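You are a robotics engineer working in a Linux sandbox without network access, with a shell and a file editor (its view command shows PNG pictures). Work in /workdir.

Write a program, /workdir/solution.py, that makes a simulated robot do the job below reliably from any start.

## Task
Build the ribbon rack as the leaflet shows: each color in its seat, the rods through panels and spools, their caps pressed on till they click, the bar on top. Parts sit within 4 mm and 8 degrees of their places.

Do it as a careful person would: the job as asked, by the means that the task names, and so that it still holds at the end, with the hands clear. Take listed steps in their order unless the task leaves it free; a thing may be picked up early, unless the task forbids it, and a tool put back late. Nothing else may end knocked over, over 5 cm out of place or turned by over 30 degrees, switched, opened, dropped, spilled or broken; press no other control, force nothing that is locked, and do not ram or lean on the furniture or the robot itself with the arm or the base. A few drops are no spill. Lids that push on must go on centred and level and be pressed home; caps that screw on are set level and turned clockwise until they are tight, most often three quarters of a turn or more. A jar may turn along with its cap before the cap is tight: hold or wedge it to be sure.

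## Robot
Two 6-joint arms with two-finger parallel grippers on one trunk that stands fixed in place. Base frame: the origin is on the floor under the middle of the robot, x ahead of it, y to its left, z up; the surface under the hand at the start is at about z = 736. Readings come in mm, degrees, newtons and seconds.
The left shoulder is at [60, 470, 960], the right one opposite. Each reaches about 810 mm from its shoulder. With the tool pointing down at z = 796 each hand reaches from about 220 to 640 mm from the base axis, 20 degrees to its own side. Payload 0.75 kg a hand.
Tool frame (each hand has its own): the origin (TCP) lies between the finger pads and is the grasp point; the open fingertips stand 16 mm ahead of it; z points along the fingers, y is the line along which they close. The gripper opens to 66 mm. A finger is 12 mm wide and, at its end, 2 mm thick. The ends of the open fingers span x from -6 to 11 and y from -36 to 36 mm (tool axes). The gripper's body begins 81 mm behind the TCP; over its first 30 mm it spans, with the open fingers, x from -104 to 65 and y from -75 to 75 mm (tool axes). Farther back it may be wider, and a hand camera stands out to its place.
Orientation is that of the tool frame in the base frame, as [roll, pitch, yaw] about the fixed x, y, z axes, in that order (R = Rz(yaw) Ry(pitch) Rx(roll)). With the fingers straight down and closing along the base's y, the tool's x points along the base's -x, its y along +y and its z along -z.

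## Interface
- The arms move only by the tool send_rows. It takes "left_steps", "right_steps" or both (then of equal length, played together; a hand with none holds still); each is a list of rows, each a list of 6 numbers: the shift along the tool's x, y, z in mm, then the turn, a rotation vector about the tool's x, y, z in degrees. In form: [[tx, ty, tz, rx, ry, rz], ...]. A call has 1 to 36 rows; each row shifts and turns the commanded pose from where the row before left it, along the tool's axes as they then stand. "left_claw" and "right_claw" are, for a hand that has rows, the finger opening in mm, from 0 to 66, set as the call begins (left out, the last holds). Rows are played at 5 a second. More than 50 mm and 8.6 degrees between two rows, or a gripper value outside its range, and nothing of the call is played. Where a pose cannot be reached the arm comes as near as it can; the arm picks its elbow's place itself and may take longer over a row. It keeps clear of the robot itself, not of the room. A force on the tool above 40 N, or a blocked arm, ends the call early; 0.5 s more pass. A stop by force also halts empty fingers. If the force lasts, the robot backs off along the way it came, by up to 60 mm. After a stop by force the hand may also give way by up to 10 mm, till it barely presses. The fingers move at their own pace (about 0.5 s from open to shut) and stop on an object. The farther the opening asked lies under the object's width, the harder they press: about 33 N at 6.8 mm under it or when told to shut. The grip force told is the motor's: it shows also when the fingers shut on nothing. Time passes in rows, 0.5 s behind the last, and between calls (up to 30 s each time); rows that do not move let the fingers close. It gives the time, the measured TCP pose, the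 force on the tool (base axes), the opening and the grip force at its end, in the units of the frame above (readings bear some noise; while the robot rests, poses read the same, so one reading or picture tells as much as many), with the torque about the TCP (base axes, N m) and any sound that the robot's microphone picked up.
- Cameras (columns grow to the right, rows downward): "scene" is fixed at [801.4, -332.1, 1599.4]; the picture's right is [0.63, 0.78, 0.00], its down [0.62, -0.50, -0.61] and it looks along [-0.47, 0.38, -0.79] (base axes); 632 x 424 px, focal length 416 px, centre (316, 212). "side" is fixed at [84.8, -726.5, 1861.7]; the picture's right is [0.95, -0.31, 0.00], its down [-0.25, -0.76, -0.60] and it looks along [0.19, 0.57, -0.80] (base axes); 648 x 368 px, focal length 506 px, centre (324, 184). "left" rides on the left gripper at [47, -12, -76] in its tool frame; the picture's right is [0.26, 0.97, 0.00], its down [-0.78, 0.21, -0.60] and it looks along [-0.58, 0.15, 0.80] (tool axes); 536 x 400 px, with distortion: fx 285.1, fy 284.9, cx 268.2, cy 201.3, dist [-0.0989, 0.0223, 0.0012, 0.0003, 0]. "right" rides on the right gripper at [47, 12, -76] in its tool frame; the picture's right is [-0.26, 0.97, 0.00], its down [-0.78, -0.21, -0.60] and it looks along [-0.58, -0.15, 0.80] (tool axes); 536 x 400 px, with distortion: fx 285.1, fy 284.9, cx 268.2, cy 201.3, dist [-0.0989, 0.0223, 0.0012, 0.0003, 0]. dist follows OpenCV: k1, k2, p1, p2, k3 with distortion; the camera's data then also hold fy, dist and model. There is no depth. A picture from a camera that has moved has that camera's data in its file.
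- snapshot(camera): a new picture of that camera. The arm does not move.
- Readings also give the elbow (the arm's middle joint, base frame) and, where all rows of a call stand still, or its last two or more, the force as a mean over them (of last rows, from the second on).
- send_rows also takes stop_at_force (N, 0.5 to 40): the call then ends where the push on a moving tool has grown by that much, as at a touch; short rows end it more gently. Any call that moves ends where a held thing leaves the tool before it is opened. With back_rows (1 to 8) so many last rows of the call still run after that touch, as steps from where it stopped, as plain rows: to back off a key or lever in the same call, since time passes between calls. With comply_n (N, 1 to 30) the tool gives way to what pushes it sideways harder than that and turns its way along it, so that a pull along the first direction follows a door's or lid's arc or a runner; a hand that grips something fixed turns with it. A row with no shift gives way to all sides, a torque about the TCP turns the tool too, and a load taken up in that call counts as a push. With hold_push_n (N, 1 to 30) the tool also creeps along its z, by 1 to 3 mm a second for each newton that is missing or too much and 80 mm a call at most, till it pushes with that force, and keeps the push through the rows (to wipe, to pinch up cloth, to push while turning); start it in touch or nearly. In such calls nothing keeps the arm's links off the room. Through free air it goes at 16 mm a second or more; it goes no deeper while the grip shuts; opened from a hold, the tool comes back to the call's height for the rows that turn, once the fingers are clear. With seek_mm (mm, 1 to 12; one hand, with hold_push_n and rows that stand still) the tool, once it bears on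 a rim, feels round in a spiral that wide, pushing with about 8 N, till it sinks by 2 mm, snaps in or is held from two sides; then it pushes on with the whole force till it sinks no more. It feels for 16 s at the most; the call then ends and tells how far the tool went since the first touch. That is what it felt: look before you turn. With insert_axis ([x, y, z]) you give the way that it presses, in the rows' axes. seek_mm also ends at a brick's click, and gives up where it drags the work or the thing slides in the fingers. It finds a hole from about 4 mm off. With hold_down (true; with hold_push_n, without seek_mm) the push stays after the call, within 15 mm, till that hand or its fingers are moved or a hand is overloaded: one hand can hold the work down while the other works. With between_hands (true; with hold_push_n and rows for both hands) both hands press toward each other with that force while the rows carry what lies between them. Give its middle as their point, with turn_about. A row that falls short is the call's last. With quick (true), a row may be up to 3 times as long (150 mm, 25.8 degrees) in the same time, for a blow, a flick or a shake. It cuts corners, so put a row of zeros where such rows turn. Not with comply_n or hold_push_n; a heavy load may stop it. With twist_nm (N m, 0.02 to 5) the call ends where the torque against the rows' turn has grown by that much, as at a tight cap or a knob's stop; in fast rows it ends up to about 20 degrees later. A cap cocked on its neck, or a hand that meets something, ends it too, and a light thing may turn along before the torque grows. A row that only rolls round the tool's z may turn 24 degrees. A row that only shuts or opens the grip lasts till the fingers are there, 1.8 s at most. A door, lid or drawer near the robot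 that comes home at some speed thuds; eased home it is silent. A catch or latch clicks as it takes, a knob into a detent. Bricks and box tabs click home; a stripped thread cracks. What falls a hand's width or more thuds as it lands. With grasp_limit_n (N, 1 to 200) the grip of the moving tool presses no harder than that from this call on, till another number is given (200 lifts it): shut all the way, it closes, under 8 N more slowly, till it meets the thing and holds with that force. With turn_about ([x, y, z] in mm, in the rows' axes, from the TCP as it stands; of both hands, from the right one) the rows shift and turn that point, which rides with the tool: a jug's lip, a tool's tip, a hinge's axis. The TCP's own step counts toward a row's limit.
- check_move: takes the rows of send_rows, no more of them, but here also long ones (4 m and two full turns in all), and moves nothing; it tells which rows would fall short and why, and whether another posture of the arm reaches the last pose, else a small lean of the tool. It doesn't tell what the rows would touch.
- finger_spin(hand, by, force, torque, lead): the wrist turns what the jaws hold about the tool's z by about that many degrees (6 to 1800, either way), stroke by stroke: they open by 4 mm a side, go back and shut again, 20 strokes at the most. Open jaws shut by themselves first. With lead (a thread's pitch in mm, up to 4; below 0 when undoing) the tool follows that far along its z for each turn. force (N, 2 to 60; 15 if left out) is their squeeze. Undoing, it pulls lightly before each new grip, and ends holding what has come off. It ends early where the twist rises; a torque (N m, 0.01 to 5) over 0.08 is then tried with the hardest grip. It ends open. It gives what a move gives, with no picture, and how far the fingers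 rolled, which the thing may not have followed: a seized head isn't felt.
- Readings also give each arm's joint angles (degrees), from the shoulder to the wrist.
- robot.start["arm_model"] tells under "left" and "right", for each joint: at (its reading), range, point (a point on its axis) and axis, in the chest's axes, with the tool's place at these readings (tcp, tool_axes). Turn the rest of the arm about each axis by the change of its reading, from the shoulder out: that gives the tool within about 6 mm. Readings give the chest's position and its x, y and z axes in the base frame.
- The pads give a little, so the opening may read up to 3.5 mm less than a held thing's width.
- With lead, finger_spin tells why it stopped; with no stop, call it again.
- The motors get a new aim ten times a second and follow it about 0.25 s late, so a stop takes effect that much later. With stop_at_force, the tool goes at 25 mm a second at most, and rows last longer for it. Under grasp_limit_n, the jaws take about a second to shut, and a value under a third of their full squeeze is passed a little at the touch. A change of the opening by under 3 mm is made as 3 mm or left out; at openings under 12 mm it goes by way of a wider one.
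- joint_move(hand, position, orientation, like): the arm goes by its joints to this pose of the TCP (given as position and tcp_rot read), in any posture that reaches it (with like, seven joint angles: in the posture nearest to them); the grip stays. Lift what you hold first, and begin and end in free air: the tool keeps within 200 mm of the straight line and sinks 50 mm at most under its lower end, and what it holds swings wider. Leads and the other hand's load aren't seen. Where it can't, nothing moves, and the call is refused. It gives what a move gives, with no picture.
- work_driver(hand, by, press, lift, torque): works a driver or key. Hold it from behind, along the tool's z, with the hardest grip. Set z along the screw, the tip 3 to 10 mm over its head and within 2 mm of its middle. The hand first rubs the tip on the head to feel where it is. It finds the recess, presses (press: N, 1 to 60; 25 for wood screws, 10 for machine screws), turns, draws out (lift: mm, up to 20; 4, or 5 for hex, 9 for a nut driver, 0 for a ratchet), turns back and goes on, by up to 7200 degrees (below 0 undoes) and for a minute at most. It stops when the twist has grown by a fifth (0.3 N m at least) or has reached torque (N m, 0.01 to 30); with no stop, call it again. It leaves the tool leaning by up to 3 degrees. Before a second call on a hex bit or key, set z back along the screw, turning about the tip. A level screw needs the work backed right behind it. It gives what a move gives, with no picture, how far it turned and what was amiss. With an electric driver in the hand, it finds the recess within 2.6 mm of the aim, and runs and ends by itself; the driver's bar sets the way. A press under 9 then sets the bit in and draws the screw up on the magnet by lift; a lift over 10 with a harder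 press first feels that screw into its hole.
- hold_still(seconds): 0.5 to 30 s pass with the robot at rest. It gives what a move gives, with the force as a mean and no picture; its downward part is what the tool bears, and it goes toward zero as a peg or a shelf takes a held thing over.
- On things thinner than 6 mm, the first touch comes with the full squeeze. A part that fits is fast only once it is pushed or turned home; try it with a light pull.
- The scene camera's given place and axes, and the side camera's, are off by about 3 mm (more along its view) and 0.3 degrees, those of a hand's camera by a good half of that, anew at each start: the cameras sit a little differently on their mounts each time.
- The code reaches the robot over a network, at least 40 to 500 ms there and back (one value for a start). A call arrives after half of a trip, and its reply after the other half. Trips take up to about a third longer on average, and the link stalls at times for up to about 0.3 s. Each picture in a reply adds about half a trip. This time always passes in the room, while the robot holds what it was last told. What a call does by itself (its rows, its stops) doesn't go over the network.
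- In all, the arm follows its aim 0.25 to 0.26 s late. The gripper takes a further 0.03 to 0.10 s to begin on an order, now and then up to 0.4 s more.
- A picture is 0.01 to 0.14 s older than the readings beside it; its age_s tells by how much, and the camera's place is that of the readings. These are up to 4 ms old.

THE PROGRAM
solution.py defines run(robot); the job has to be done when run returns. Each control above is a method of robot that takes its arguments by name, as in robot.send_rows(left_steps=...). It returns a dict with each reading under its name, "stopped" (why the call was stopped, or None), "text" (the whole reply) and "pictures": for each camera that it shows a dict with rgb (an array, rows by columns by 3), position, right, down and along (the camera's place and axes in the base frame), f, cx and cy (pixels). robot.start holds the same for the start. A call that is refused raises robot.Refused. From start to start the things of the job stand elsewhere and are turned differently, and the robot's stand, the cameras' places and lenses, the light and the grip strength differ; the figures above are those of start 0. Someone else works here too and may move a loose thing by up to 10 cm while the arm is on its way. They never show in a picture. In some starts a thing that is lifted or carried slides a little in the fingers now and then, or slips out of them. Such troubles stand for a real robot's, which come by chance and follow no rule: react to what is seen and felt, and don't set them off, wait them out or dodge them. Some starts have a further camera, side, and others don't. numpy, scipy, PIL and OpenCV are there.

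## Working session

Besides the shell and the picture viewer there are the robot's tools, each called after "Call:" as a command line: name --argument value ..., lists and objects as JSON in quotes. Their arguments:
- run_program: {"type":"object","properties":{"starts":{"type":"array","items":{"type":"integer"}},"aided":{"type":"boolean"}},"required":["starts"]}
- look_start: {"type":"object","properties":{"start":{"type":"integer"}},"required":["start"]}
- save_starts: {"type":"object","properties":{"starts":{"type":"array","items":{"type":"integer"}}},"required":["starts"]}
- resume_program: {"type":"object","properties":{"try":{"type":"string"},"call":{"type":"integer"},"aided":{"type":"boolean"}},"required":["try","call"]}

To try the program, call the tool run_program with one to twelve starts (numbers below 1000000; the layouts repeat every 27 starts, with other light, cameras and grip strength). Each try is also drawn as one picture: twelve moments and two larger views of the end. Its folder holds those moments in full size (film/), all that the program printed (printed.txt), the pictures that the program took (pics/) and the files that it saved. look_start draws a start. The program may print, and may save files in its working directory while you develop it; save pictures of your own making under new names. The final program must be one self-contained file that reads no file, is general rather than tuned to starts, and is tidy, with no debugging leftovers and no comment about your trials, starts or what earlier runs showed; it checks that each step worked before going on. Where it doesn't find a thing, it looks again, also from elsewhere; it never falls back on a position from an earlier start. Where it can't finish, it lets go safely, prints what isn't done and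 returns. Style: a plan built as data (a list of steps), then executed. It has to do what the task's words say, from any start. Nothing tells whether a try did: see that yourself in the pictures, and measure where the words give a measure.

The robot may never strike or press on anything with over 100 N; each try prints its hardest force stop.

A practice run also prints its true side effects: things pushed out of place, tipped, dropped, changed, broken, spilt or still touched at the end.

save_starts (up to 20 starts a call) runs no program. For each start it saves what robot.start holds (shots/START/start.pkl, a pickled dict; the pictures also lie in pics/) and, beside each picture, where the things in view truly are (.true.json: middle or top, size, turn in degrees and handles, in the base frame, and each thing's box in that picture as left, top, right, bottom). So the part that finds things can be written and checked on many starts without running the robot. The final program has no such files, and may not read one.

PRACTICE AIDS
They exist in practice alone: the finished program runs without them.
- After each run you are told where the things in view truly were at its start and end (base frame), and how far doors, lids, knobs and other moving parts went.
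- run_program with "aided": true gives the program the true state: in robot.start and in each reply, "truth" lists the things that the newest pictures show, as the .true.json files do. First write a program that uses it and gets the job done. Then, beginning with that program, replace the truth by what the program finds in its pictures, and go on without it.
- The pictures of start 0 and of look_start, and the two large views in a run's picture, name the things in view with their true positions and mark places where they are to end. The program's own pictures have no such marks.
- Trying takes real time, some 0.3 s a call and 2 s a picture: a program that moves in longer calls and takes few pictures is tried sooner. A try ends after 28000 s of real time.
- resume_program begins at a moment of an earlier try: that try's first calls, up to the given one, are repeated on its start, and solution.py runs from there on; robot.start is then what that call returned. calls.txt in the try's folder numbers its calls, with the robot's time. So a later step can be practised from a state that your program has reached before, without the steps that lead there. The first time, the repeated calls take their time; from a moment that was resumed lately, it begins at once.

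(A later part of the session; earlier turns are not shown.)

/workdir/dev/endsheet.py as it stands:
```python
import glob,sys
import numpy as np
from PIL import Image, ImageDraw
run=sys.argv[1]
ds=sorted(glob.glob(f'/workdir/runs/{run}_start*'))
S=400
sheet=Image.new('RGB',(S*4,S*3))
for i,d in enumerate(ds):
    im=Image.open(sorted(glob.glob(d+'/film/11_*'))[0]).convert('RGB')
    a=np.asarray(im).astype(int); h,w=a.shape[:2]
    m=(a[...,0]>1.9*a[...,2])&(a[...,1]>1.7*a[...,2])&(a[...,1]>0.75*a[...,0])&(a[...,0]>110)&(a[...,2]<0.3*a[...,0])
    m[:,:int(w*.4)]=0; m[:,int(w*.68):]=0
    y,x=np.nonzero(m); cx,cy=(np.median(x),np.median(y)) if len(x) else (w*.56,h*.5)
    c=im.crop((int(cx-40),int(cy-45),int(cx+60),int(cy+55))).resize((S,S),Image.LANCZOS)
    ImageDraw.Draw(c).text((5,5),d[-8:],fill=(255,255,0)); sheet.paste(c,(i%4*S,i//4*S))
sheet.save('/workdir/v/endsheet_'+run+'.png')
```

```bash
cd /workdir/dev; cat src/70_drive.py src/72_reach.py; cat t_bar3.py; cat wrap.py; cat sub.py
```

```text
# ---------------------------------------------------------------------------------------------------
# Driving the soft joints

GIVE = np.array([0.68, 0.25, 0.25, 1.1, 0.5, 3.0]) * DEG  # per N m
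SAG = np.array([0, 0.17, 0.15, 1.4, 0.85, 0]) * DEG  # per N m of the arm's own weight
FRICTION = np.array([0.28, 0.34, 0.43, 0.13, 0.12, 0.3]) * DEG  # lead that a joint needs to move
FRICTION_BY_LOAD = np.array([0, 0.06, 0, 0, 0, 0]) * DEG
LEAST_TURN = np.array([0.05, 0.04, 0.05, 0.1, 0.08, 0.15]) * DEG
AIM_SCATTER = play(0.4, 0.12)  # by which the robot misses a commanded pose, anew with each move
ROW_SHIFT, ROW_TURN, MOST_ROWS = 48.0, 8.3 * DEG, 36
STILL = [0.0] * 6


class Drive:
    """Turns wanted joint readings into rows, and learns by how much a command has to lead each joint."""

    def __init__(self, hand, joints):
        self.hand = hand
        self.leads = np.zeros(12)  # further leads: to one side, and to the side that a joint moves to
        self.covariance = np.diag(np.repeat([0.12 * DEG, 0.08 * DEG], 6) ** 2)
        self.lose_track(joints)

    def _command_for(self, joints, torques=0.0):
        weight = gravity_torques(self.hand, joints)
        friction = FRICTION + FRICTION_BY_LOAD * np.abs(weight) + self.leads[6:]
        return tool_pose(self.hand, joints - SAG * weight + self.leads[:6] + self.way * friction + GIVE * torques)

    def lose_track(self, joints):
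        """The robot has set the commanded pose itself, so it can only be guessed."""
        self.way, self.aim, self.turned_at = np.zeros(6), joints, joints
        self.command, self.exact = self._command_for(joints), False

    def rows(self, start, path, torques=0.0):
        """Rows along a path of joint readings. The first one only takes up the joints' friction."""
        torques = np.broadcast_to(torques, (len(path) + 1, 6))
        ahead = path[min(1, len(path) - 1)] - start
        self.way = np.where(np.abs(ahead) > LEAST_TURN, 0.75 * np.sign(ahead), 0.4 * np.sign(self.way))
        self.aim = self.turned_at = start
        rows = self._rows_to(self._command_for(start, torques[0]))
        for joints, load in zip(path, torques[1:]):
            side = np.sign(joints - self.aim)
            way = np.where(np.abs(joints - self.aim) > LEAST_TURN, side, self.way)
            self.turned_at = np.where(way == self.way, self.turned_at, self.aim)
            self.way, self.aim = way, np.where(way == side, joints, self.aim)
            rows += self._rows_to(self._command_for(self.aim, load))
        return rows

    def _rows_to(self, pose):
        distance, angle = gap_between(self.command, pose)
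        rows = []
        for left in range(int(max(distance / ROW_SHIFT, angle / ROW_TURN)) + 1, 0, -1):
            step = step_between(self.command, pose) / left
            rows.append(np.r_[step[:3].round(1), (step[3:] / DEG).round(2)].tolist())
            self.command = self.command @ from_step(rows[-1] * play(1, 1))
        return rows

    def learn(self, start, reached):
        """After a move through free air: corrects the leads by how far the driven joints fell short."""
        drift = min(1, 0.015 + np.linalg.norm(reached - start) / (60 * DEG))
        self.covariance += np.diag(np.repeat([0.15 * DEG, 0.05 * DEG], 6) ** 2) * drift
        root = np.linalg.pinv(joint_twists(self.hand, reached)) @ adjoint(tool_pose(self.hand, reached)) * AIM_SCATTER
        scatter = np.sum(root ** 2, 1)
        sticking = 2 * scatter ** 2 / (scatter + (self.aim - self.turned_at) ** 2)
        noise = root @ root.T + np.diag(sticking + (0.04 * DEG) ** 2)
        driven = np.abs(self.way) == 1
        slopes = np.c_[np.eye(6), np.diag(self.way)][driven]
        spread = self.covariance @ slopes.T
        gain = spread @ np.linalg.inv(slopes @ spread + noise[np.ix_(driven, driven)])
        self.leads = np.clip(self.leads + gain @ (self.aim - reached)[driven], -0.3 * DEG, 0.3 * DEG)
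        self.covariance -= gain @ spread.T


def paced(hand, waypoints, pace):
    """Joint angles along the waypoints, about pace mm apart, and closer together toward both ends."""
    poses = [tool_pose(hand, joints) for joints in waypoints]
    gaps = np.array([gap_between(a, b) for a, b in zip(poses, poses[1:])])
    lengths = np.c_[gaps * (1, 260), 200 * np.abs(np.diff(waypoints, axis=0))].max(1)
    marks = np.r_[0, np.cumsum(lengths / pace + 1e-9)]
    count = int(marks[-1] + min(2.5, marks[-1])) + 1
    strides = np.minimum(np.minimum(np.arange(1, count + 1) / 2, np.arange(count, 0, -1) ** 1.5 / 8), 1)
    at = np.cumsum(strides) * marks[-1] / strides.sum()
    return np.stack([np.interp(at, marks, angles) for angles in np.transpose(waypoints)], 1)


# ---------------------------------------------------------------------------------------------------
# What a hand can reach, and how

JOINT_RANGE = np.array([[-120, -60, 22, -165, 9, -166], [120, 66, 170, 165, 120, 166]]) * DEG
EASY_MARGIN = np.array([10, 8, 38, 40, 22, 25]) * DEG
PLATFORM = Shape([box((-200, 185), (-620, 620), (865, 915), "bulk")])
HAND_BULK = Shape([box((-14, 16), (-35, 35), (-20, 16), "bulk"), box((-32, 33), (-55, 55), (-72, -20), "bulk"),
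                   box((-104, 65), (-75, 75), (-135, -72), "bulk"), box((-45, 40), (-40, 40), (-240, -135), "bulk")])
FOREARM_BULK = Shape([box((-40, 40), (-40, 40), (-40, 300), "bulk")])


def hand_balls(opening):
    """Spheres (x, y, z, radius) round the gripper, in the tool's axes; roomier away from the fingertips."""
    finger = [(0, 0.5, 16, 0), (9, 0.5, 16, 0), (-2, 5, 3, 4), (9, 5, 3, 4), (-5, 10, -12, 7), (8, 10, -12, 7),
              (-11, 13, -27, 11), (12, 13, -27, 11), (-21, 15, -42, 14), (21, 15, -42, 14), (0, 18, -60, 26)]
    return np.array([(x, side * (opening / 2 + y), z, radius) for x, y, z, radius in finger for side in (-1, 1)]
                    + [(x, y, -85, 22) for x in (-10, 12) for y in (-62, -31, 0, 31, 62)]
                    + [(-12, 0, -120, 45), (-5, 0, -160, 48), (0, 0, -200, 55), (-78, 0, -108, 46), (50, 0, -82, 28)])


def part_balls(shape, pose):
    """Points (as spheres without radius) that fill the box round a shape."""
    axes = [np.linspace(low, high, 2 + int((high - low) / 22)) for low, high in zip(shape.corners.min(0),
                                                                                    shape.corners.max(0))]
    return np.insert(apply(pose, list(itertools.product(*axes))), 3, 0, axis=1)


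def clearance(tools, balls, obstacles, floor):
    """For each tool pose, how far (40 mm at most) its spheres stay from the table and from (shape, pose) things."""
    middles = balls[:, :3] @ tools[:, :3, :3].transpose(0, 2, 1) + tools[:, None, :3, 3]
    radii = np.broadcast_to(balls[:, 3], middles.shape[:2])
    gaps = np.minimum(middles[..., 2] - floor - radii, 40)
    for shape, pose in obstacles:
        local = apply(inverse(pose), middles)
        outside = np.maximum(0, np.maximum(shape.corners.min(0) - local, local - shape.corners.max(0)))
        rough = np.linalg.norm(outside, axis=-1)
        near = rough - radii < gaps
        if near.any():
            exact = np.min([(local[near] @ solid.normals.T - solid.offsets).max(1) for solid in shape.solids], 0)
            exact = np.where(rough[near] > 0, np.maximum(exact, rough[near]), exact)
            gaps[near] = np.minimum(gaps[near], exact - radii[near])
    return gaps.min(1)


def strain(hand, tools):
    """A cost for coming near the joints' limits, a stretched elbow or a straight wrist; infinite beyond."""
    joints = joints_for(hand, tools)
    margin = np.minimum(joints - JOINT_RANGE[0], JOINT_RANGE[1] - joints) / EASY_MARGIN
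    return np.where(margin.min(-1) < 0, np.inf, 4 * np.sum(np.maximum(0, 1 - margin) ** 2, -1)
                    + 0.06 * joints[..., 5] ** 2 + 0.1 * joints[..., 3] ** 2)


def grips(points, leans, best_lean, depth, across=0):
    """Tool poses on a part, each with its cost. The fingertips reach by depth past one of the points.

    The fingers close along y, turned about z by across. A positive lean lowers the camera's side.
    """
    choices = list(itertools.product(points, leans))
    return (np.array([shift(*point[:3]) @ turn(Z, across * DEG) @ turn(Y, np.pi - lean * DEG)
                      @ shift(-3, 0, depth - abs(lean) / 20 - 16) for point, lean in choices]),
            np.array([point[3] + ((lean - best_lean) / 55) ** 2 for point, lean in choices]))


SPINS = np.array([turn(X, angle * DEG) for angle in range(0, 360, 6)])
ENDS = np.array([np.eye(4), turn(Z, np.pi)])
ROLLS = np.array([shift(y=6 * np.sign(angle)) @ turn(X, -angle * DEG) @ shift(y=-6 * np.sign(angle) - angle / 8)
                  for angle in range(-32, 33, 8)])  # by which slanting fingers roll the bar as they shut on it

# Per kind of part: its width between the fingers, the opening to approach it with, its symmetries and grips.
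Handling = collections.namedtuple("Handling", "width opening symmetries grips grip_costs")
HANDLING = dict(
    spool=Handling(45, 64, np.vstack(SPINS[:, None] @ ENDS), *grips([(0, 0, 0, 0)], range(-54, 51, 8), -10, 8.5)),
    panel=Handling(10, 28, ENDS, *grips([(0, 0, 52, 0), (0, -26, 63, 0.5), (0, 26, 63, 0.5)],
                                        range(-64, 65, 8), 0, 12, across=90)),
    rod=Handling(22, 40, SPINS, *grips([(-10, 0, 0, 0)], range(18, 55, 4), 34, 8.5)),
    cap=Handling(21.6, 31, SPINS, *grips([(1.5, 0, 0, 0)], range(-46, 55, 4), 34, 4, across=180)),
    base=Handling(40.6, 54, ENDS, *grips([(0, y, PLATE_TOP + 7.3, 0) for y in (-ROW_Y, ROW_Y)],
                                         range(-6, 7, 6), 0, 4.5)),
    bar=Handling(12, 30, ENDS, *grips([(x, 0, 11, (x / 55) ** 2) for x in (-80, -46, -23, 0, 23, 46, 80)],
                                      range(-64, 65, 8), 10, 5)))


def side_grips(facing, choices, depth):
    """Like grips, for (point, lean) choices, from the side that faces up when a part has fallen over."""
    choices = list(itertools.product(choices, (0, 1)))
    return (np.array([shift(*point) @ facing @ turn(Y, np.pi - lean * DEG) @ ENDS[flip]
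                      @ shift(-4, 0, depth - abs(lean) / 20 - 16) for (point, lean), flip in choices]),
            np.array([(lean / 40) ** 2 + flip / 2 for (_, lean), flip in choices]))


FALLEN_HANDLING = dict(
    panel=Handling(50, 64, ENDS, *side_grips(
        turn(Y, -90 * DEG), [((0, 0, min(0, lean) / 7 - 9.5), lean) for lean in range(-32, 33, 8)], 3.5)),
    bar=Handling(18, 36, ENDS, *side_grips(
        turn(X, 90 * DEG), itertools.product([(-50, 0, 9), (50, 0, 9)], range(-56, 57, 8)), 4)))


def has_fallen(name, up):
    """Whether a part lies on one of the faces that it is held by, if that direction in it points up."""
    return kind_of(name) in FALLEN_HANDLING and abs(HANDLING[kind_of(name)].grips[0, :3, 1] @ up) > 0.65


def handling_for(name, tool):
    """How a part is handled by a tool in that pose on it."""
    return (FALLEN_HANDLING if has_fallen(name, -tool[:3, 2]) else HANDLING)[kind_of(name)]


def free_play(name, spread):
    """The spread without the turn about a round part's own axis, which neither shows nor matters."""
    return spread * (1, 1, 1, kind_of(name) not in ROUND, 1, 1)


from lib import *
import pickle,os
def note(*a): pass
for r in sys.argv[1:]:
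    r='/workdir/runs/'+r
    first,n,w,d,rest=pickle.load(open(r+'/ck17.pkl','rb'))
    b=Builder.__new__(Builder);vars(b).update(rest);b.world=World();vars(b.world).update(w)
    b.setbacks=0;H=HANDLING['bar'];S=SEATS['bar']
    try:
        t0=time.time();t=b.choose('bar',S);t1=time.time()-t0
        fin={h:float(np.min(b.putting_costs(h,'bar',S,H.grips)+H.grip_costs).round(1)) for h in HANDS}
        tk={h:float(np.min(b.taking_costs(h,'bar',H)[1]+H.grip_costs).round(1)) for h in HANDS}
        tool=b.world.pose(t.seat.holder)@t.goal@t.grip
        print(os.path.basename(r),'%.2f'%t.cost,t.hand,t.seat.holder,'x',t.grip[0,3].round(),'lean %.0f'%(np.arccos(-t.grip[2,2])/DEG),'elbow',[round(joints_for(t.hand,shift(z=z)@tool)[2]/DEG) for z in (0,62)],'strain %.1f'%strain(t.hand,tool),'fin',fin,'take',tk,'stops',len(b.stopovers('bar')),'%.1fs'%t1,flush=True)
    except Exception as e: print(r,repr(e)[:100])


# ======================= development wrapper =======================
import pickle, time, os, json, traceback, zlib
np.set_printoptions(precision=2, suppress=True, linewidth=220)
class _Proxy:
    def __init__(s, robot): s.r = robot; s.n = 0; s.start = robot.start; s.Refused = robot.Refused; s.truth = robot.start.get('truth')
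    def __getattr__(s, k):
        f = getattr(s.r, k)
        def g(**a):
            s.n += 1; out = f(**a)
            if out.get('truth'): s.truth = out['truth']
            if k == 'snapshot': s.pic = out['pictures'][a['camera']]
            else:
                extra = {x: out[x] for x in out if 'sound' in x or 'heard' in x}
                if out['stopped'] or extra or 'reach' in out['text']: note('REPLY', out['stopped'], extra, [l for l in out['text'].split('\n') if not l.startswith(('left', 'right', 'chest', 't:', 'truth'))])
            return out
        return g
_LOG = open('log.txt', 'w'); _P = [None]; _T0 = time.time()
def note(*a):
    f = lambda x: ('%.2f' % x) if isinstance(x, (float, np.floating)) else '(' + ' '.join(map(f, x)) + ')' if isinstance(x, tuple) else str(x)
    print('[%d]' % (_P[0].n if _P[0] else 0), *map(f, a), file=_LOG, flush=True)
_snap = Body.snapshot
def _snapshot(self, camera):
    s = _snap(self, camera); os.makedirs('looks', exist_ok=True)
    d = dict(self.robot.pic); d['rgb'] = cv2.imencode('.png', np.asarray(d['rgb']))[1]
    open('looks/%04d.pkl' % self.robot.n, 'wb').write(zlib.compress(pickle.dumps((camera, d, vars(self.world), self.robot.truth)), 1))
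    return s
Body.snapshot = _snapshot
_follow = Body.follow
def _f(self, hand, waypoints, pace, *a, **k):
    for n in self.world.things(hand):
        if pace == FAST and n in DROPS:
            path = paced(hand, [self.world.joints[hand], *waypoints], 3); _follow(self, hand, list(path[:2 + int(len(path) * DROPS.pop(n) * (0.6 + 0.8 * (self.reply['t'] * 1.37 % 1)))]), pace)
            note('DROP', n, self.world.pose(n)[:3, 3]); self.set_claw(hand, self.world.opening[hand] + 8); self.set_claw(hand, 0); raise Trouble('dropped for a test')
    q0 = self.world.joints[hand]; r = _follow(self, hand, waypoints, pace, *a, **k); q = self.world.joints[hand]
    note('  mv', hand[0], self.world.pose(hand)[:3, 3].round(1), 'dq', (waypoints[-1] - q0) / DEG, 'short', (waypoints[-1] - q) / DEG, 'F', self.reply[hand + '_ft_force'], 'w', self.world.opening[hand])
    return r
Body.follow = _f
def run(robot):
    P = _P[0] = _Proxy(robot); first = 0
    if 'fresh' in RESUME:
        _, first, n, *lost = RESUME.split(':'); first = int(first); P.n = int(n); pics = {}
        for c in CAMERAS:
            try: pics.update(P.snapshot(camera=c)['pictures'])
            except Exception: P.n -= 1
        P.start = dict(robot.start, pictures=pics); b = Builder(P)
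        for h in HANDS: b.slide(h, shift(z=max(1, 950 - b.world.pose(h)[2, 3])) @ b.world.pose(h), touching=True)
        for _, name, *details in PLAN[1:first]: b.world.put(name, 'base', details[0].pose, SEATED)
        for name in lost: b.world.put(name, 'table', shift(0, 2000), SEATED)
        b.search(['base', 'bar'] + ['stand', 'cradle'] * (first < 14), if_seen=['printer', 'stand', 'first tray', 'second tray', 'cradle'])
        for name in PACKING:
            if name not in b.world.parent: b.world.put(name, 'table', shift(0, 2000), SEATED)
        for name in lost: b.world.put(name, 'stand', PACKING['stand'][name], SEATED); b.world.forget(name)
    elif RESUME:
        first, P.n, w, d, rest = pickle.load(open(RESUME, 'rb'))
        b = Builder.__new__(Builder); vars(b).update(rest); b.robot = P; b.world = World(); vars(b.world).update(w); b.drives = {}
        for h in HANDS: b.drives[h] = Drive.__new__(Drive); vars(b.drives[h]).update(d[h])
        b._read(robot.start)
    else: b = Builder(P)
    i = -1
    try:
        for i, (action, *details) in enumerate(PLAN):
            if i < first or i in SKIP: continue
            pickle.dump((i, P.n, vars(b.world), {h: vars(b.drives[h]) for h in HANDS}, {k: v for k, v in vars(b).items() if k not in ('robot', 'world', 'drives', 'reply')}), open('ck%02d.pkl' % i, 'wb'))
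            if i > LAST: break
            note('STEP', i, action, details[:1], 'real %.0f' % (time.time() - _T0), 't', b.reply['t'])
            try: b.carry_out(action, *details)
            except Trouble as e:
                if not GO_ON: raise
                note('FAILED', e); print('FAILED', e); b.world.put(details[0], 'table', shift(0, 2000), SEATED)
        else:
            pickle.dump((i + 1, P.n, vars(b.world), {h: vars(b.drives[h]) for h in HANDS}, {k: v for k, v in vars(b).items() if k not in ('robot', 'world', 'drives', 'reply')}), open('ck%02d.pkl' % (i + 1), 'wb'))
    except Exception:
        note(traceback.format_exc()); print('step', i, traceback.format_exc().strip().split('\n')[-1][:200])
    if LAST > 50:
        try: b.stand_clear()
        except Exception: note(traceback.format_exc()); print('stand_clear failed')
    note('END real %.0f' % (time.time() - _T0))
WEAK = []
_pt = Builder.press_together
def _p(self, cap, *a):
    global PRESSES
    keep = PRESSES
    if cap in WEAK: PRESSES = PRESSES[:3]; WEAK.remove(cap)
    try: _pt(self, cap, *a)
    finally: PRESSES = keep
Builder.press_together = _p
def sub(p,*prs):
    s=open('/workdir/dev/src/'+p).read()
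    for a,b in prs:
        assert a in s,(p,a);s=s.replace(a,b)
    open('/workdir/dev/src/'+p,'w').write(s)
def between(p,a,b,new):
    s=open('/workdir/dev/src/'+p).read();i=s.index(a);j=s.index(b,i) if b else len(s)
    open('/workdir/dev/src/'+p,'w').write(s[:i]+new+s[j:])
```

```bash
cd /workdir; python dev/endsheet.py 064; ls v/endsheet_064.png dev/v/endsheet_064.png 2>/dev/null
```

```text
v/endsheet_064.png
```

View /workdir/v/endsheet_064.png

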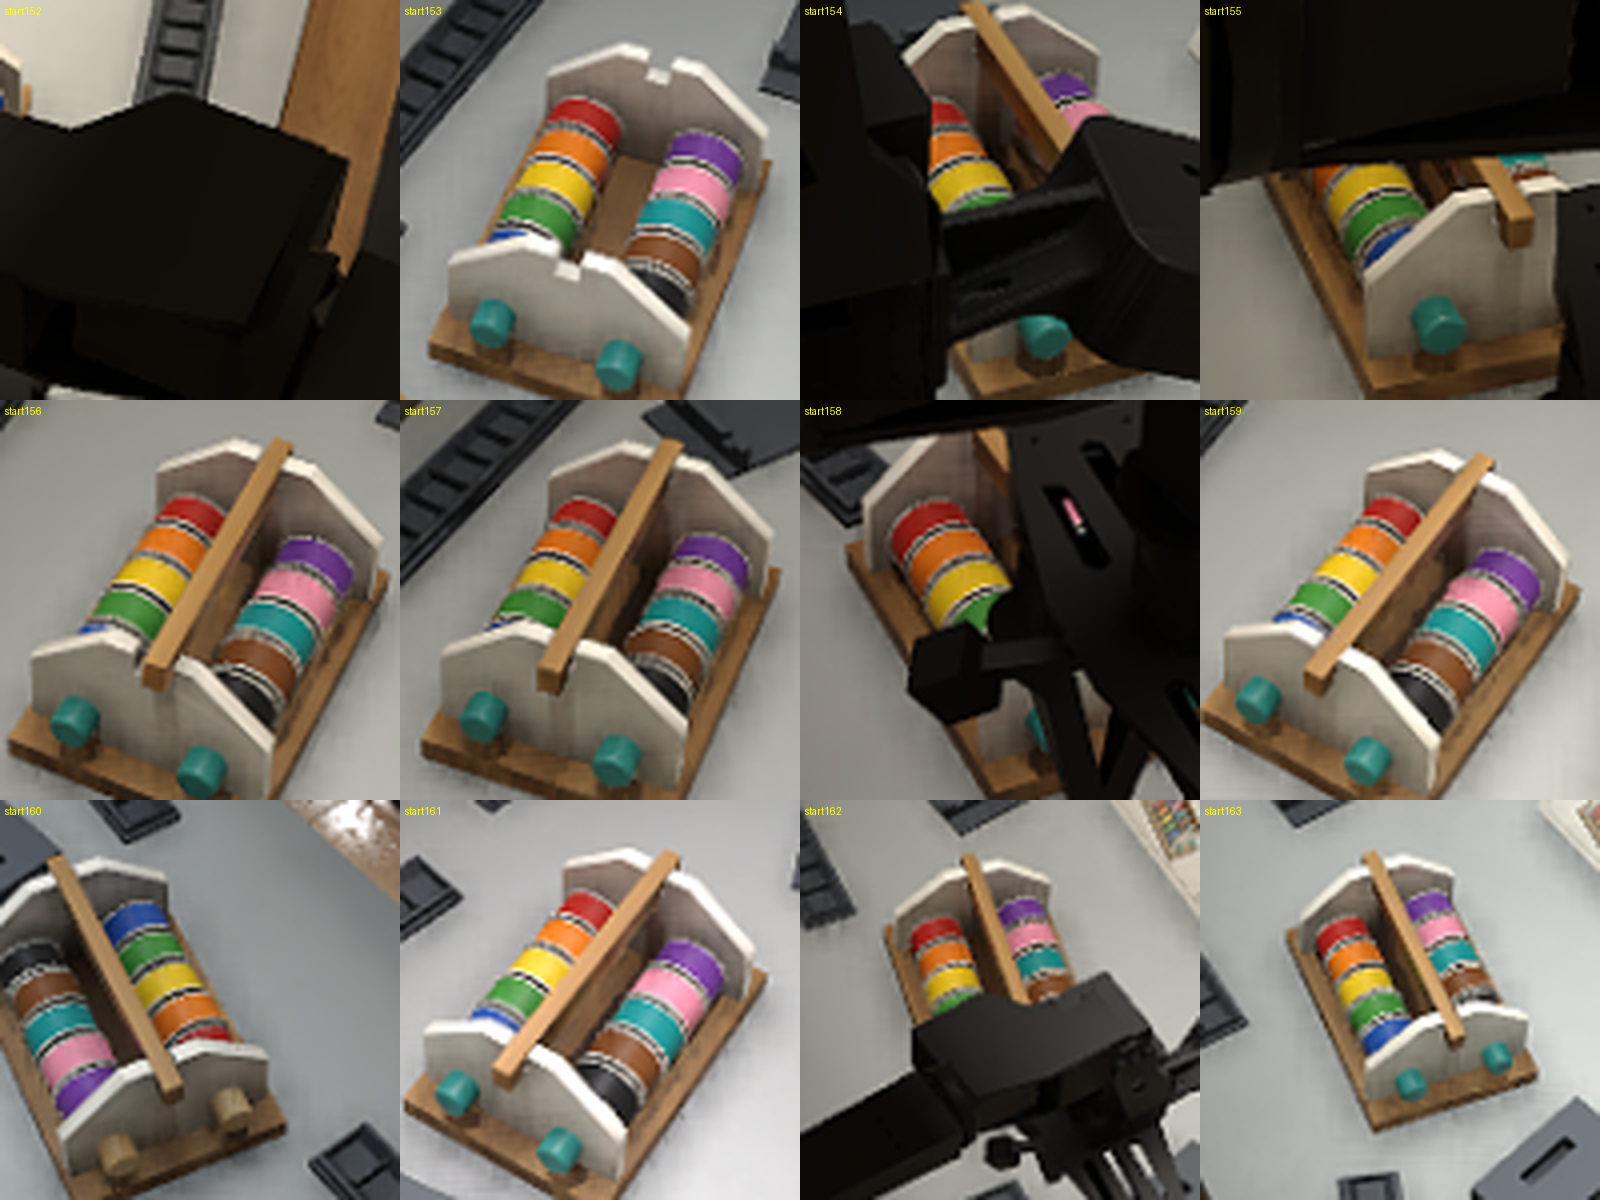

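```bash
cd /workdir/dev; export OMP_NUM_THREADS=1 OPENBLAS_NUM_THREADS=1; cat lib.py | head -30; ls ../runs/*/ck17.pkl | wc -l; python t_bar3.py $(ls -d ../runs/0[4-6]*/ck17.pkl | xargs -n1 dirname | xargs -n1 basename) 2>&1 | cut -c1-220
```

```text
import glob,sys,time,re
for f in sorted(glob.glob('/workdir/dev/src/*.py')): exec(compile(open(f).read(),f,'exec'))
from util import *
np.set_printoptions(precision=2,suppress=True,linewidth=200)
def T_of(p,rpy):
    T=shift(*p);T[:3,:3]=Rotation.from_euler('xyz',rpy,degrees=True).as_matrix();return T
def kit_poses(T):
    g=lambda n:[t for t in T if n in t['name']]
    c=lambda t:np.array(t['centre'],float)
    b=g('base')[0];zt=b['centre'][2]-16
    mk=lambda xy,a:shift(xy[0],xy[1],0)@turn(Z,a)
    ang=lambda v:np.arctan2(v[1],v[0])
    out=dict(base=mk(c(b),b['yaw']*DEG))
    if g('bar'): out['bar']=mk(c(g('bar')[0]),g('bar')[0]['yaw']*DEG)
    for n,cs in (('first tray','teal yellow black red purple'),('second tray','green brown orange pink blue')):
        I=[i for i,k in enumerate(cs.split()) if g(k+' ribbon')]
        if len(I)>=2:
            C=np.array([c(g(cs.split()[i]+' ribbon')[0]) for i in I]);f=np.polyfit(np.array(I)-2,C,1);out[n]=mk(f[1],ang(f[0]))
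    if len(g('panel'))==2:
        ps=g('panel');a=ps[0]['yaw']*DEG;out['stand']=mk((c(ps[0])+c(ps[1]))/2,a)@shift(-25)
    if len(g('rod'))==2:
        rs=g('rod');out['cradle']=mk((c(rs[0])+c(rs[1]))/2,(rs[0]['yaw']+90)*DEG)@shift(-77)
    return zt,out
def start_world(st):
    w=World();S={}
    for h in HANDS:
        T=T_of(st[h+'_position'],st[h+'_tcp_rot']);w.read_arm(h,joints_for(h,T),st[h+'_gripper_width'])
    for c,d in st['pictures'].items():
        p=Picture(d);S[c]=Sight(c,p)
        if c in HANDS: w.put(c+' camera',c,inverse(w.pose(c))@p.told_pose,play((1.7,1.7,2.5),.2))
91
041_start51 0.37 left base x 1.0 lean 8 elbow [64, 58] strain 0.1 fin {'left': 0.1, 'right': 8.2} take {'left': 0.2, 'right': inf} stops 2 0.5s
042_start55 0.65 left base x -22.0 lean 8 elbow [58, 52] strain 0.0 fin {'left': 0.1, 'right': 1.4} take {'left': 0.5, 'right': inf} stops 6 0.2s
043_start57 0.27 left base x 3.0 lean 0 elbow [112, 108] strain 0.1 fin {'left': 0.2, 'right': inf} take {'left': 0.1, 'right': inf} stops 10 0.3s
044_start52 2.14 right base x -23.0 lean 16 elbow [55, 49] strain 0.1 fin {'left': 0.3, 'right': 0.3} take {'left': inf, 'right': 1.6} stops 6 0.2s
045_start52 2.14 right base x -23.0 lean 16 elbow [55, 49] strain 0.1 fin {'left': 0.3, 'right': 0.3} take {'left': inf, 'right': 1.6} stops 6 0.2s
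046_start56 4.05 right base x -82.0 lean 24 elbow [51, 46] strain 0.3 fin {'left': 0.1, 'right': 1.5} take {'left': 8.6, 'right': 3.4} stops 5 0.9s
047_start64 6.31 left base x -50.0 lean 32 elbow [90, 86] strain 0.1 fin {'left': 0.1, 'right': 0.8} take {'left': 3.8, 'right': inf} stops 3 0.5s
047_start65 1.77 left base x -48.0 lean 24 elbow [77, 73] strain 0.1 fin {'left': 0.3, 'right': 5.4} take {'left': 1.3, 'right': inf} stops 16 0.1s
047_start66 2.25 right base x -46.0 lean 16 elbow [60, 54] strain 0.1 fin {'left': 0.5, 'right': 0.5} take {'left': inf, 'right': 1.9} stops 12 0.1s
047_start67 1.13 left base x -25.0 lean 24 elbow [82, 77] strain 0.0 fin {'left': 0.1, 'right': 2.9} take {'left': 0.9, 'right': inf} stops 14 0.2s
047_start68 0.36 left base x -0.0 lean 16 elbow [81, 77] strain 0.1 fin {'left': 0.1, 'right': 4.7} take {'left': 0.2, 'right': inf} stops 6 0.2s
047_start69 0.72 left base x -23.0 lean 16 elbow [60, 55] strain 0.1 fin {'left': 0.3, 'right': 0.8} take {'left': 0.1, 'right': inf} stops 3 0.4s
047_start70 0.77 left base x -23.0 lean 16 elbow [85, 81] strain 0.1 fin {'left': 0.1, 'right': 0.6} take {'left': 0.4, 'right': inf} stops 2 0.2s
047_start71 1.13 left base x -46.0 lean 16 elbow [86, 81] strain 0.1 fin {'left': 0.1, 'right': 2.4} take {'left': 1.0, 'right': inf} stops 3 0.2s
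047_start72 6.01 right base x 34.0 lean 40 elbow [39, 32] strain 2.2 fin {'left': 0.1, 'right': 4.7} take {'left': inf, 'right': 1.4} stops 0 0.3s
047_start73 3.87 right table x 3.0 lean 0 elbow [69, 67] strain 0.0 fin {'left': 0.8, 'right': 3.1} take {'left': 5.7, 'right': 0.1} stops 7 1.3s
047_start74 2.59 right base x -46.0 lean 16 elbow [60, 54] strain 0.1 fin {'left': 0.1, 'right': 0.5} take {'left': 5.4, 'right': 2.4} stops 4 0.1s
047_start75 0.75 left base x -23.0 lean 16 elbow [62, 57] strain 0.0 fin {'left': 0.3, 'right': 10.8} take {'left': 0.2, 'right': inf} stops 11 0.4s
048_start73 3.87 right table x 3.0 lean 0 elbow [69, 67] strain 0.0 fin {'left': 0.8, 'right': 3.1} take {'left': 5.7, 'right': 0.1} stops 7 1.3s
054_start131 0.15 right base x 1.0 lean 8 elbow [60, 54] strain 0.0 fin {'left': 0.5, 'right': 0.1} take {'left': 0.0, 'right': 0.0} stops 8 0.4s
058_start136 0.63 left base x -22.0 lean 8 elbow [59, 53] strain 0.0 fin {'left': 0.1, 'right': 1.4} take {'left': 0.5, 'right': inf} stops 6 0.2s
065_start153 6.36 right base x -50.0 lean 32 elbow [35, 25] strain 2.9 fin {'left': 0.1, 'right': 5.2} take {'left': inf, 'right': 1.4} stops 0 0.3s
065_start155 1.24 left base x -23.0 lean 16 elbow [97, 93] strain 0.1 fin {'left': 0.1, 'right': 1.8} take {'left': 1.0, 'right': inf} stops 4 0.2s
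065_start156 0.76 left base x -23.0 lean 16 elbow [62, 56] strain 0.0 fin {'left': 0.3, 'right': 12.9} take {'left': 0.2, 'right': inf} stops 12 0.4s
065_start162 0.21 right base x 3.0 lean 0 elbow [69, 63] strain 0.0 fin {'left': 1.0, 'right': 0.1} take {'left': inf, 'right': 0.2} stops 10 0.3s
```

```bash
cd /workdir/dev; cat src/20_kit.py; ls ../runs/065_start153 ../runs/065_start153/film | head -60
```

```text
# ---------------------------------------------------------------------------------------------------
# The kit. Round parts have their axis along x; holders have their origin on the table.

COLOURS = dict(  # as multiples of the table's grey
    table=(1, 1, 1), oak=(1.04, .79, .54), pine=(1, .8, .56), white=(.88, .84, .76), slate=(.42, .43, .47),
    bore=(.25, .21, .17), slot=(.45, .3, .17), finger=(.16, .15, .13), bulk=(.16, .15, .13), cap=(.3, .62, .58),
    red=(.85, .21, .16), orange=(1.15, .6, .17), yellow=(1.1, .9, .15), green=(.39, .73, .31),
    blue=(.26, .44, .87), purple=(.53, .29, .67), pink=(1.18, .72, .83), teal=(.2, .61, .58),
    brown=(.6, .35, .2), black=(.2, .18, .17), coal=(.26, .26, .26), flange=(.88, .84, .76), paper=(1.4, 1.4, 1.4))
STUFFS = list(COLOURS)
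TABLE, BULK = STUFFS.index("table"), STUFFS.index("bulk")
PAINTED = [number for number, stuff in enumerate(STUFFS) if stuff not in ("bore", "slot", "finger", "flange")]
TABLE_LEVEL, DARK_LEVEL = 140.0, 8.0
LOG_COLOURS = np.log(np.array(list(COLOURS.values())) * TABLE_LEVEL + DARK_LEVEL)

PLATE_TOP, ROW_Y, SEAT_PITCH, PANEL_X = 18.0, 36.0, 26.2, 75.5
HOLE_Z, NOTCH_Z, PANEL_TOP, TENON_LENGTH = 22.8, 67.0, 81.0, 15.0
ROD_LENGTH, HEAD_LENGTH, CAP_LENGTH, BAR_END, BAR_NOTCH = 172.0, 17.4, 17.0, 94.0, 6.0
PANEL_Z, AXIS_Z, DIVIDER_HEIGHT, CAP_X, CAP_BORE = 18.6, 41.4, 14.0, 92.6, 8.0


def seats(y, z, count, height, stuff):
    """Two sloping rails with dividers between them."""
    rail, end = ((10.4, 0), (20.3, 0), (20.3, 7.3), (17.2, 7.3)), count * SEAT_PITCH / 2 + 1.4
    ridge = ((-1.5, 0), (1.5, 0), (1.5, height - 4), (0.5, height), (-0.5, height), (-1.5, height - 4))
    return ([prism(-end, end, [(y + side * a, z + b) for a, b in rail], stuff) for side in (-1, 1)]
            + [Solid([[(x + a, y + side * 14, z + b) for a, b in ridge] for side in (-1, 1)], stuff)
               for x in (np.arange(count + 1) - count / 2) * SEAT_PITCH])


def base_shape():
    solids = [box((-100, 100), (-70, 70), (0, PLATE_TOP), "oak")]
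    for side in (-1, 1):
        solids.append(box(side * PANEL_X + np.r_[-5.75, 5.75], (-25.8, 25.8), (17, PLATE_TOP + 0.02), "slot"))
        solids += seats(side * ROW_Y, PLATE_TOP, 5, DIVIDER_HEIGHT, "pine")
    return Shape(solids)


def spool_shape(colour):
    return Shape([drum(-10.4, 10.4, 21.7, colour), drum(-11.1, -9.7, 23, "flange"), drum(9.7, 11.1, 23, "flange"),
                  drum(-11.12, 11.12, 16.8, colour), drum(-11.14, 11.14, 9.5, "flange"),
                  drum(-11.16, 11.16, 6.2, "bore")])


def panel_shape():
    outline = [(-66, 0), (66, 0), (66, 45.3), (40.5, NOTCH_Z), (-40.5, NOTCH_Z), (-66, 45.3)]
    solids = [prism(-5, 5, outline, "white"), box((-5, 5), (-25, 25), (-TENON_LENGTH, 0), "white")]
    for side in (-1, 1):
        ear = [(side * y, z) for y, z in ((6.75, NOTCH_Z), (40.5, NOTCH_Z), (24, PANEL_TOP), (6.75, PANEL_TOP))]
        solids += [prism(-5, 5, ear, "white"), drum(-5.02, 5.02, 4.5, "bore", side * ROW_Y, HOLE_Z)]
    return Shape(solids)


def rod_shape():
    shape = Shape([knob(0, -HEAD_LENGTH, 11, 2.5, "pine"),
                   lathed([(-1, 3.9), (ROD_LENGTH - 5.5, 3.9), (ROD_LENGTH, 1.7)], "pine")])
    shape.stress[shape.edges[:, 0, 0] > ROD_LENGTH - 6] = 8  # seen from the head, only the tip shows the tilt
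    return shape


def cap_shape():
    return Shape([knob(-CAP_LENGTH / 2, CAP_LENGTH / 2, 11, 2.7, "cap"), drum(-8.52, 0, 4, "finger")])


def bar_shape():
    feet = ((-BAR_END, -PANEL_X - 5.8), (5.8 - PANEL_X, PANEL_X - 5.8), (PANEL_X + 5.8, BAR_END))
    return Shape([box((-BAR_END, BAR_END), (-6, 6), (BAR_NOTCH, 18), "oak")]
                 + [box(xs, (-6, 6), (0, BAR_NOTCH), "oak") for xs in feet])


def tray_shape():
    return Shape([box((-123, 123), (-24, 24), (0, 5), "coal")] + seats(0, 5, 9, 7.5, "coal"))


def stand_shape():
    return Shape([box((-25, 75), (-60, 60), (0, 17.5), "slate"), box((75, 165), (-60, 60), (0, 7), "slate")]
                 + [box((120.5, 148.5), (y - 1.5, y + 1.5), (7, 10), "slate") for y in (-38.5, -19.5, 19.5, 38.5)])


def cradle_shape():
    return Shape([box((-7.2, 163.5), (-40, 40), (0, 4.6), "slate")]
                 + [box((x - 4, x + 4), ys, (4.6, 21.8), "slate") for x in (16, 140.7)
                    for ys in ((-40, -30), (-22, 22), (30, 40))])


def printer_shape():
    return Shape([box((-55, 55), (-60, 60), (0, 70), "slate"), box((-87, 33), (-40, 40), (70, 71), "paper")])


@functools.lru_cache
def finger_shape(opening):
    """Both fingers in the tool's axes, from sections given as (z, least x, most x, inner face, outer face)."""
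    def piece(side, stuff, *sections):
        return Solid([[(x, side * (opening / 2 + y), z) for x, y in ((a, near), (b, near), (b, far), (a, far))]
                      for z, a, b, near, far in sections], stuff)

    widest = (-41, -32, 33, 5, 27)
    return Shape([solid for side in (-1, 1) for solid in (
        piece(side, "finger", (16, -0.8, 9.6, 0, 0.3), (-20, -13.4, 15.7, 3.4, 19.5)),
        piece(side, "bulk", (-15, -14, 17, 2.7, 19), widest),
        piece(side, "bulk", widest, (-72, -28, 28, 7, 32)))])


def tray(*colours):
    return {f"{colour} spool": shift(2 * SEAT_PITCH * (place - 2), 0, 28.5) for place, colour in enumerate(colours)}


PACKING = {  # what stands on the table, with the parts that come in it
    "base": {},
    "first tray": tray("teal", "yellow", "black", "red", "purple"),
    "second tray": tray("green", "brown", "orange", "pink", "blue"),
    "stand": {"first panel": shift(0, 0, 18.4), "second panel": shift(50, 0, 18.4),
              "first cap": shift(134.4, 29, 18.1), "second cap": shift(134.4, -29, 18.1)},
    "cradle": {"first rod": shift(0.8, 25.9, 20.4), "second rod": shift(0.8, -25.9, 20.4)},
    "bar": {},
    "printer": {}}
ROUND = ("spool", "rod", "cap")


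def kind_of(name):
    return name.split()[-1]


def shape_of(name):
    makers = dict(base=base_shape, tray=tray_shape, stand=stand_shape, cradle=cradle_shape, bar=bar_shape,
                  printer=printer_shape, panel=panel_shape, rod=rod_shape, cap=cap_shape,
                  spool=lambda: spool_shape(name.split()[0]))
    return makers[kind_of(name)]()


SHAPES = {name: shape_of(name) for holder, parts in PACKING.items() for name in (holder, *parts)}


../runs/065_start153:
calls.txt
ck00.pkl
ck01.pkl
ck02.pkl
ck03.pkl
ck04.pkl
ck05.pkl
ck06.pkl
ck07.pkl
ck08.pkl
ck09.pkl
ck10.pkl
ck11.pkl
ck12.pkl
ck13.pkl
ck14.pkl
ck15.pkl
ck16.pkl
ck17.pkl
ck18.pkl
film
film.png
log.txt
looks
pics
printed.txt
solution.py

../runs/065_start153/film:
00_0s.png
01_43s.png
02_70s.png
03_109s.png
04_135s.png
05_196s.png
06_247s.png
07_342s.png
08_426s.png
09_593s.png
10_701s.png
11_805s.png
```

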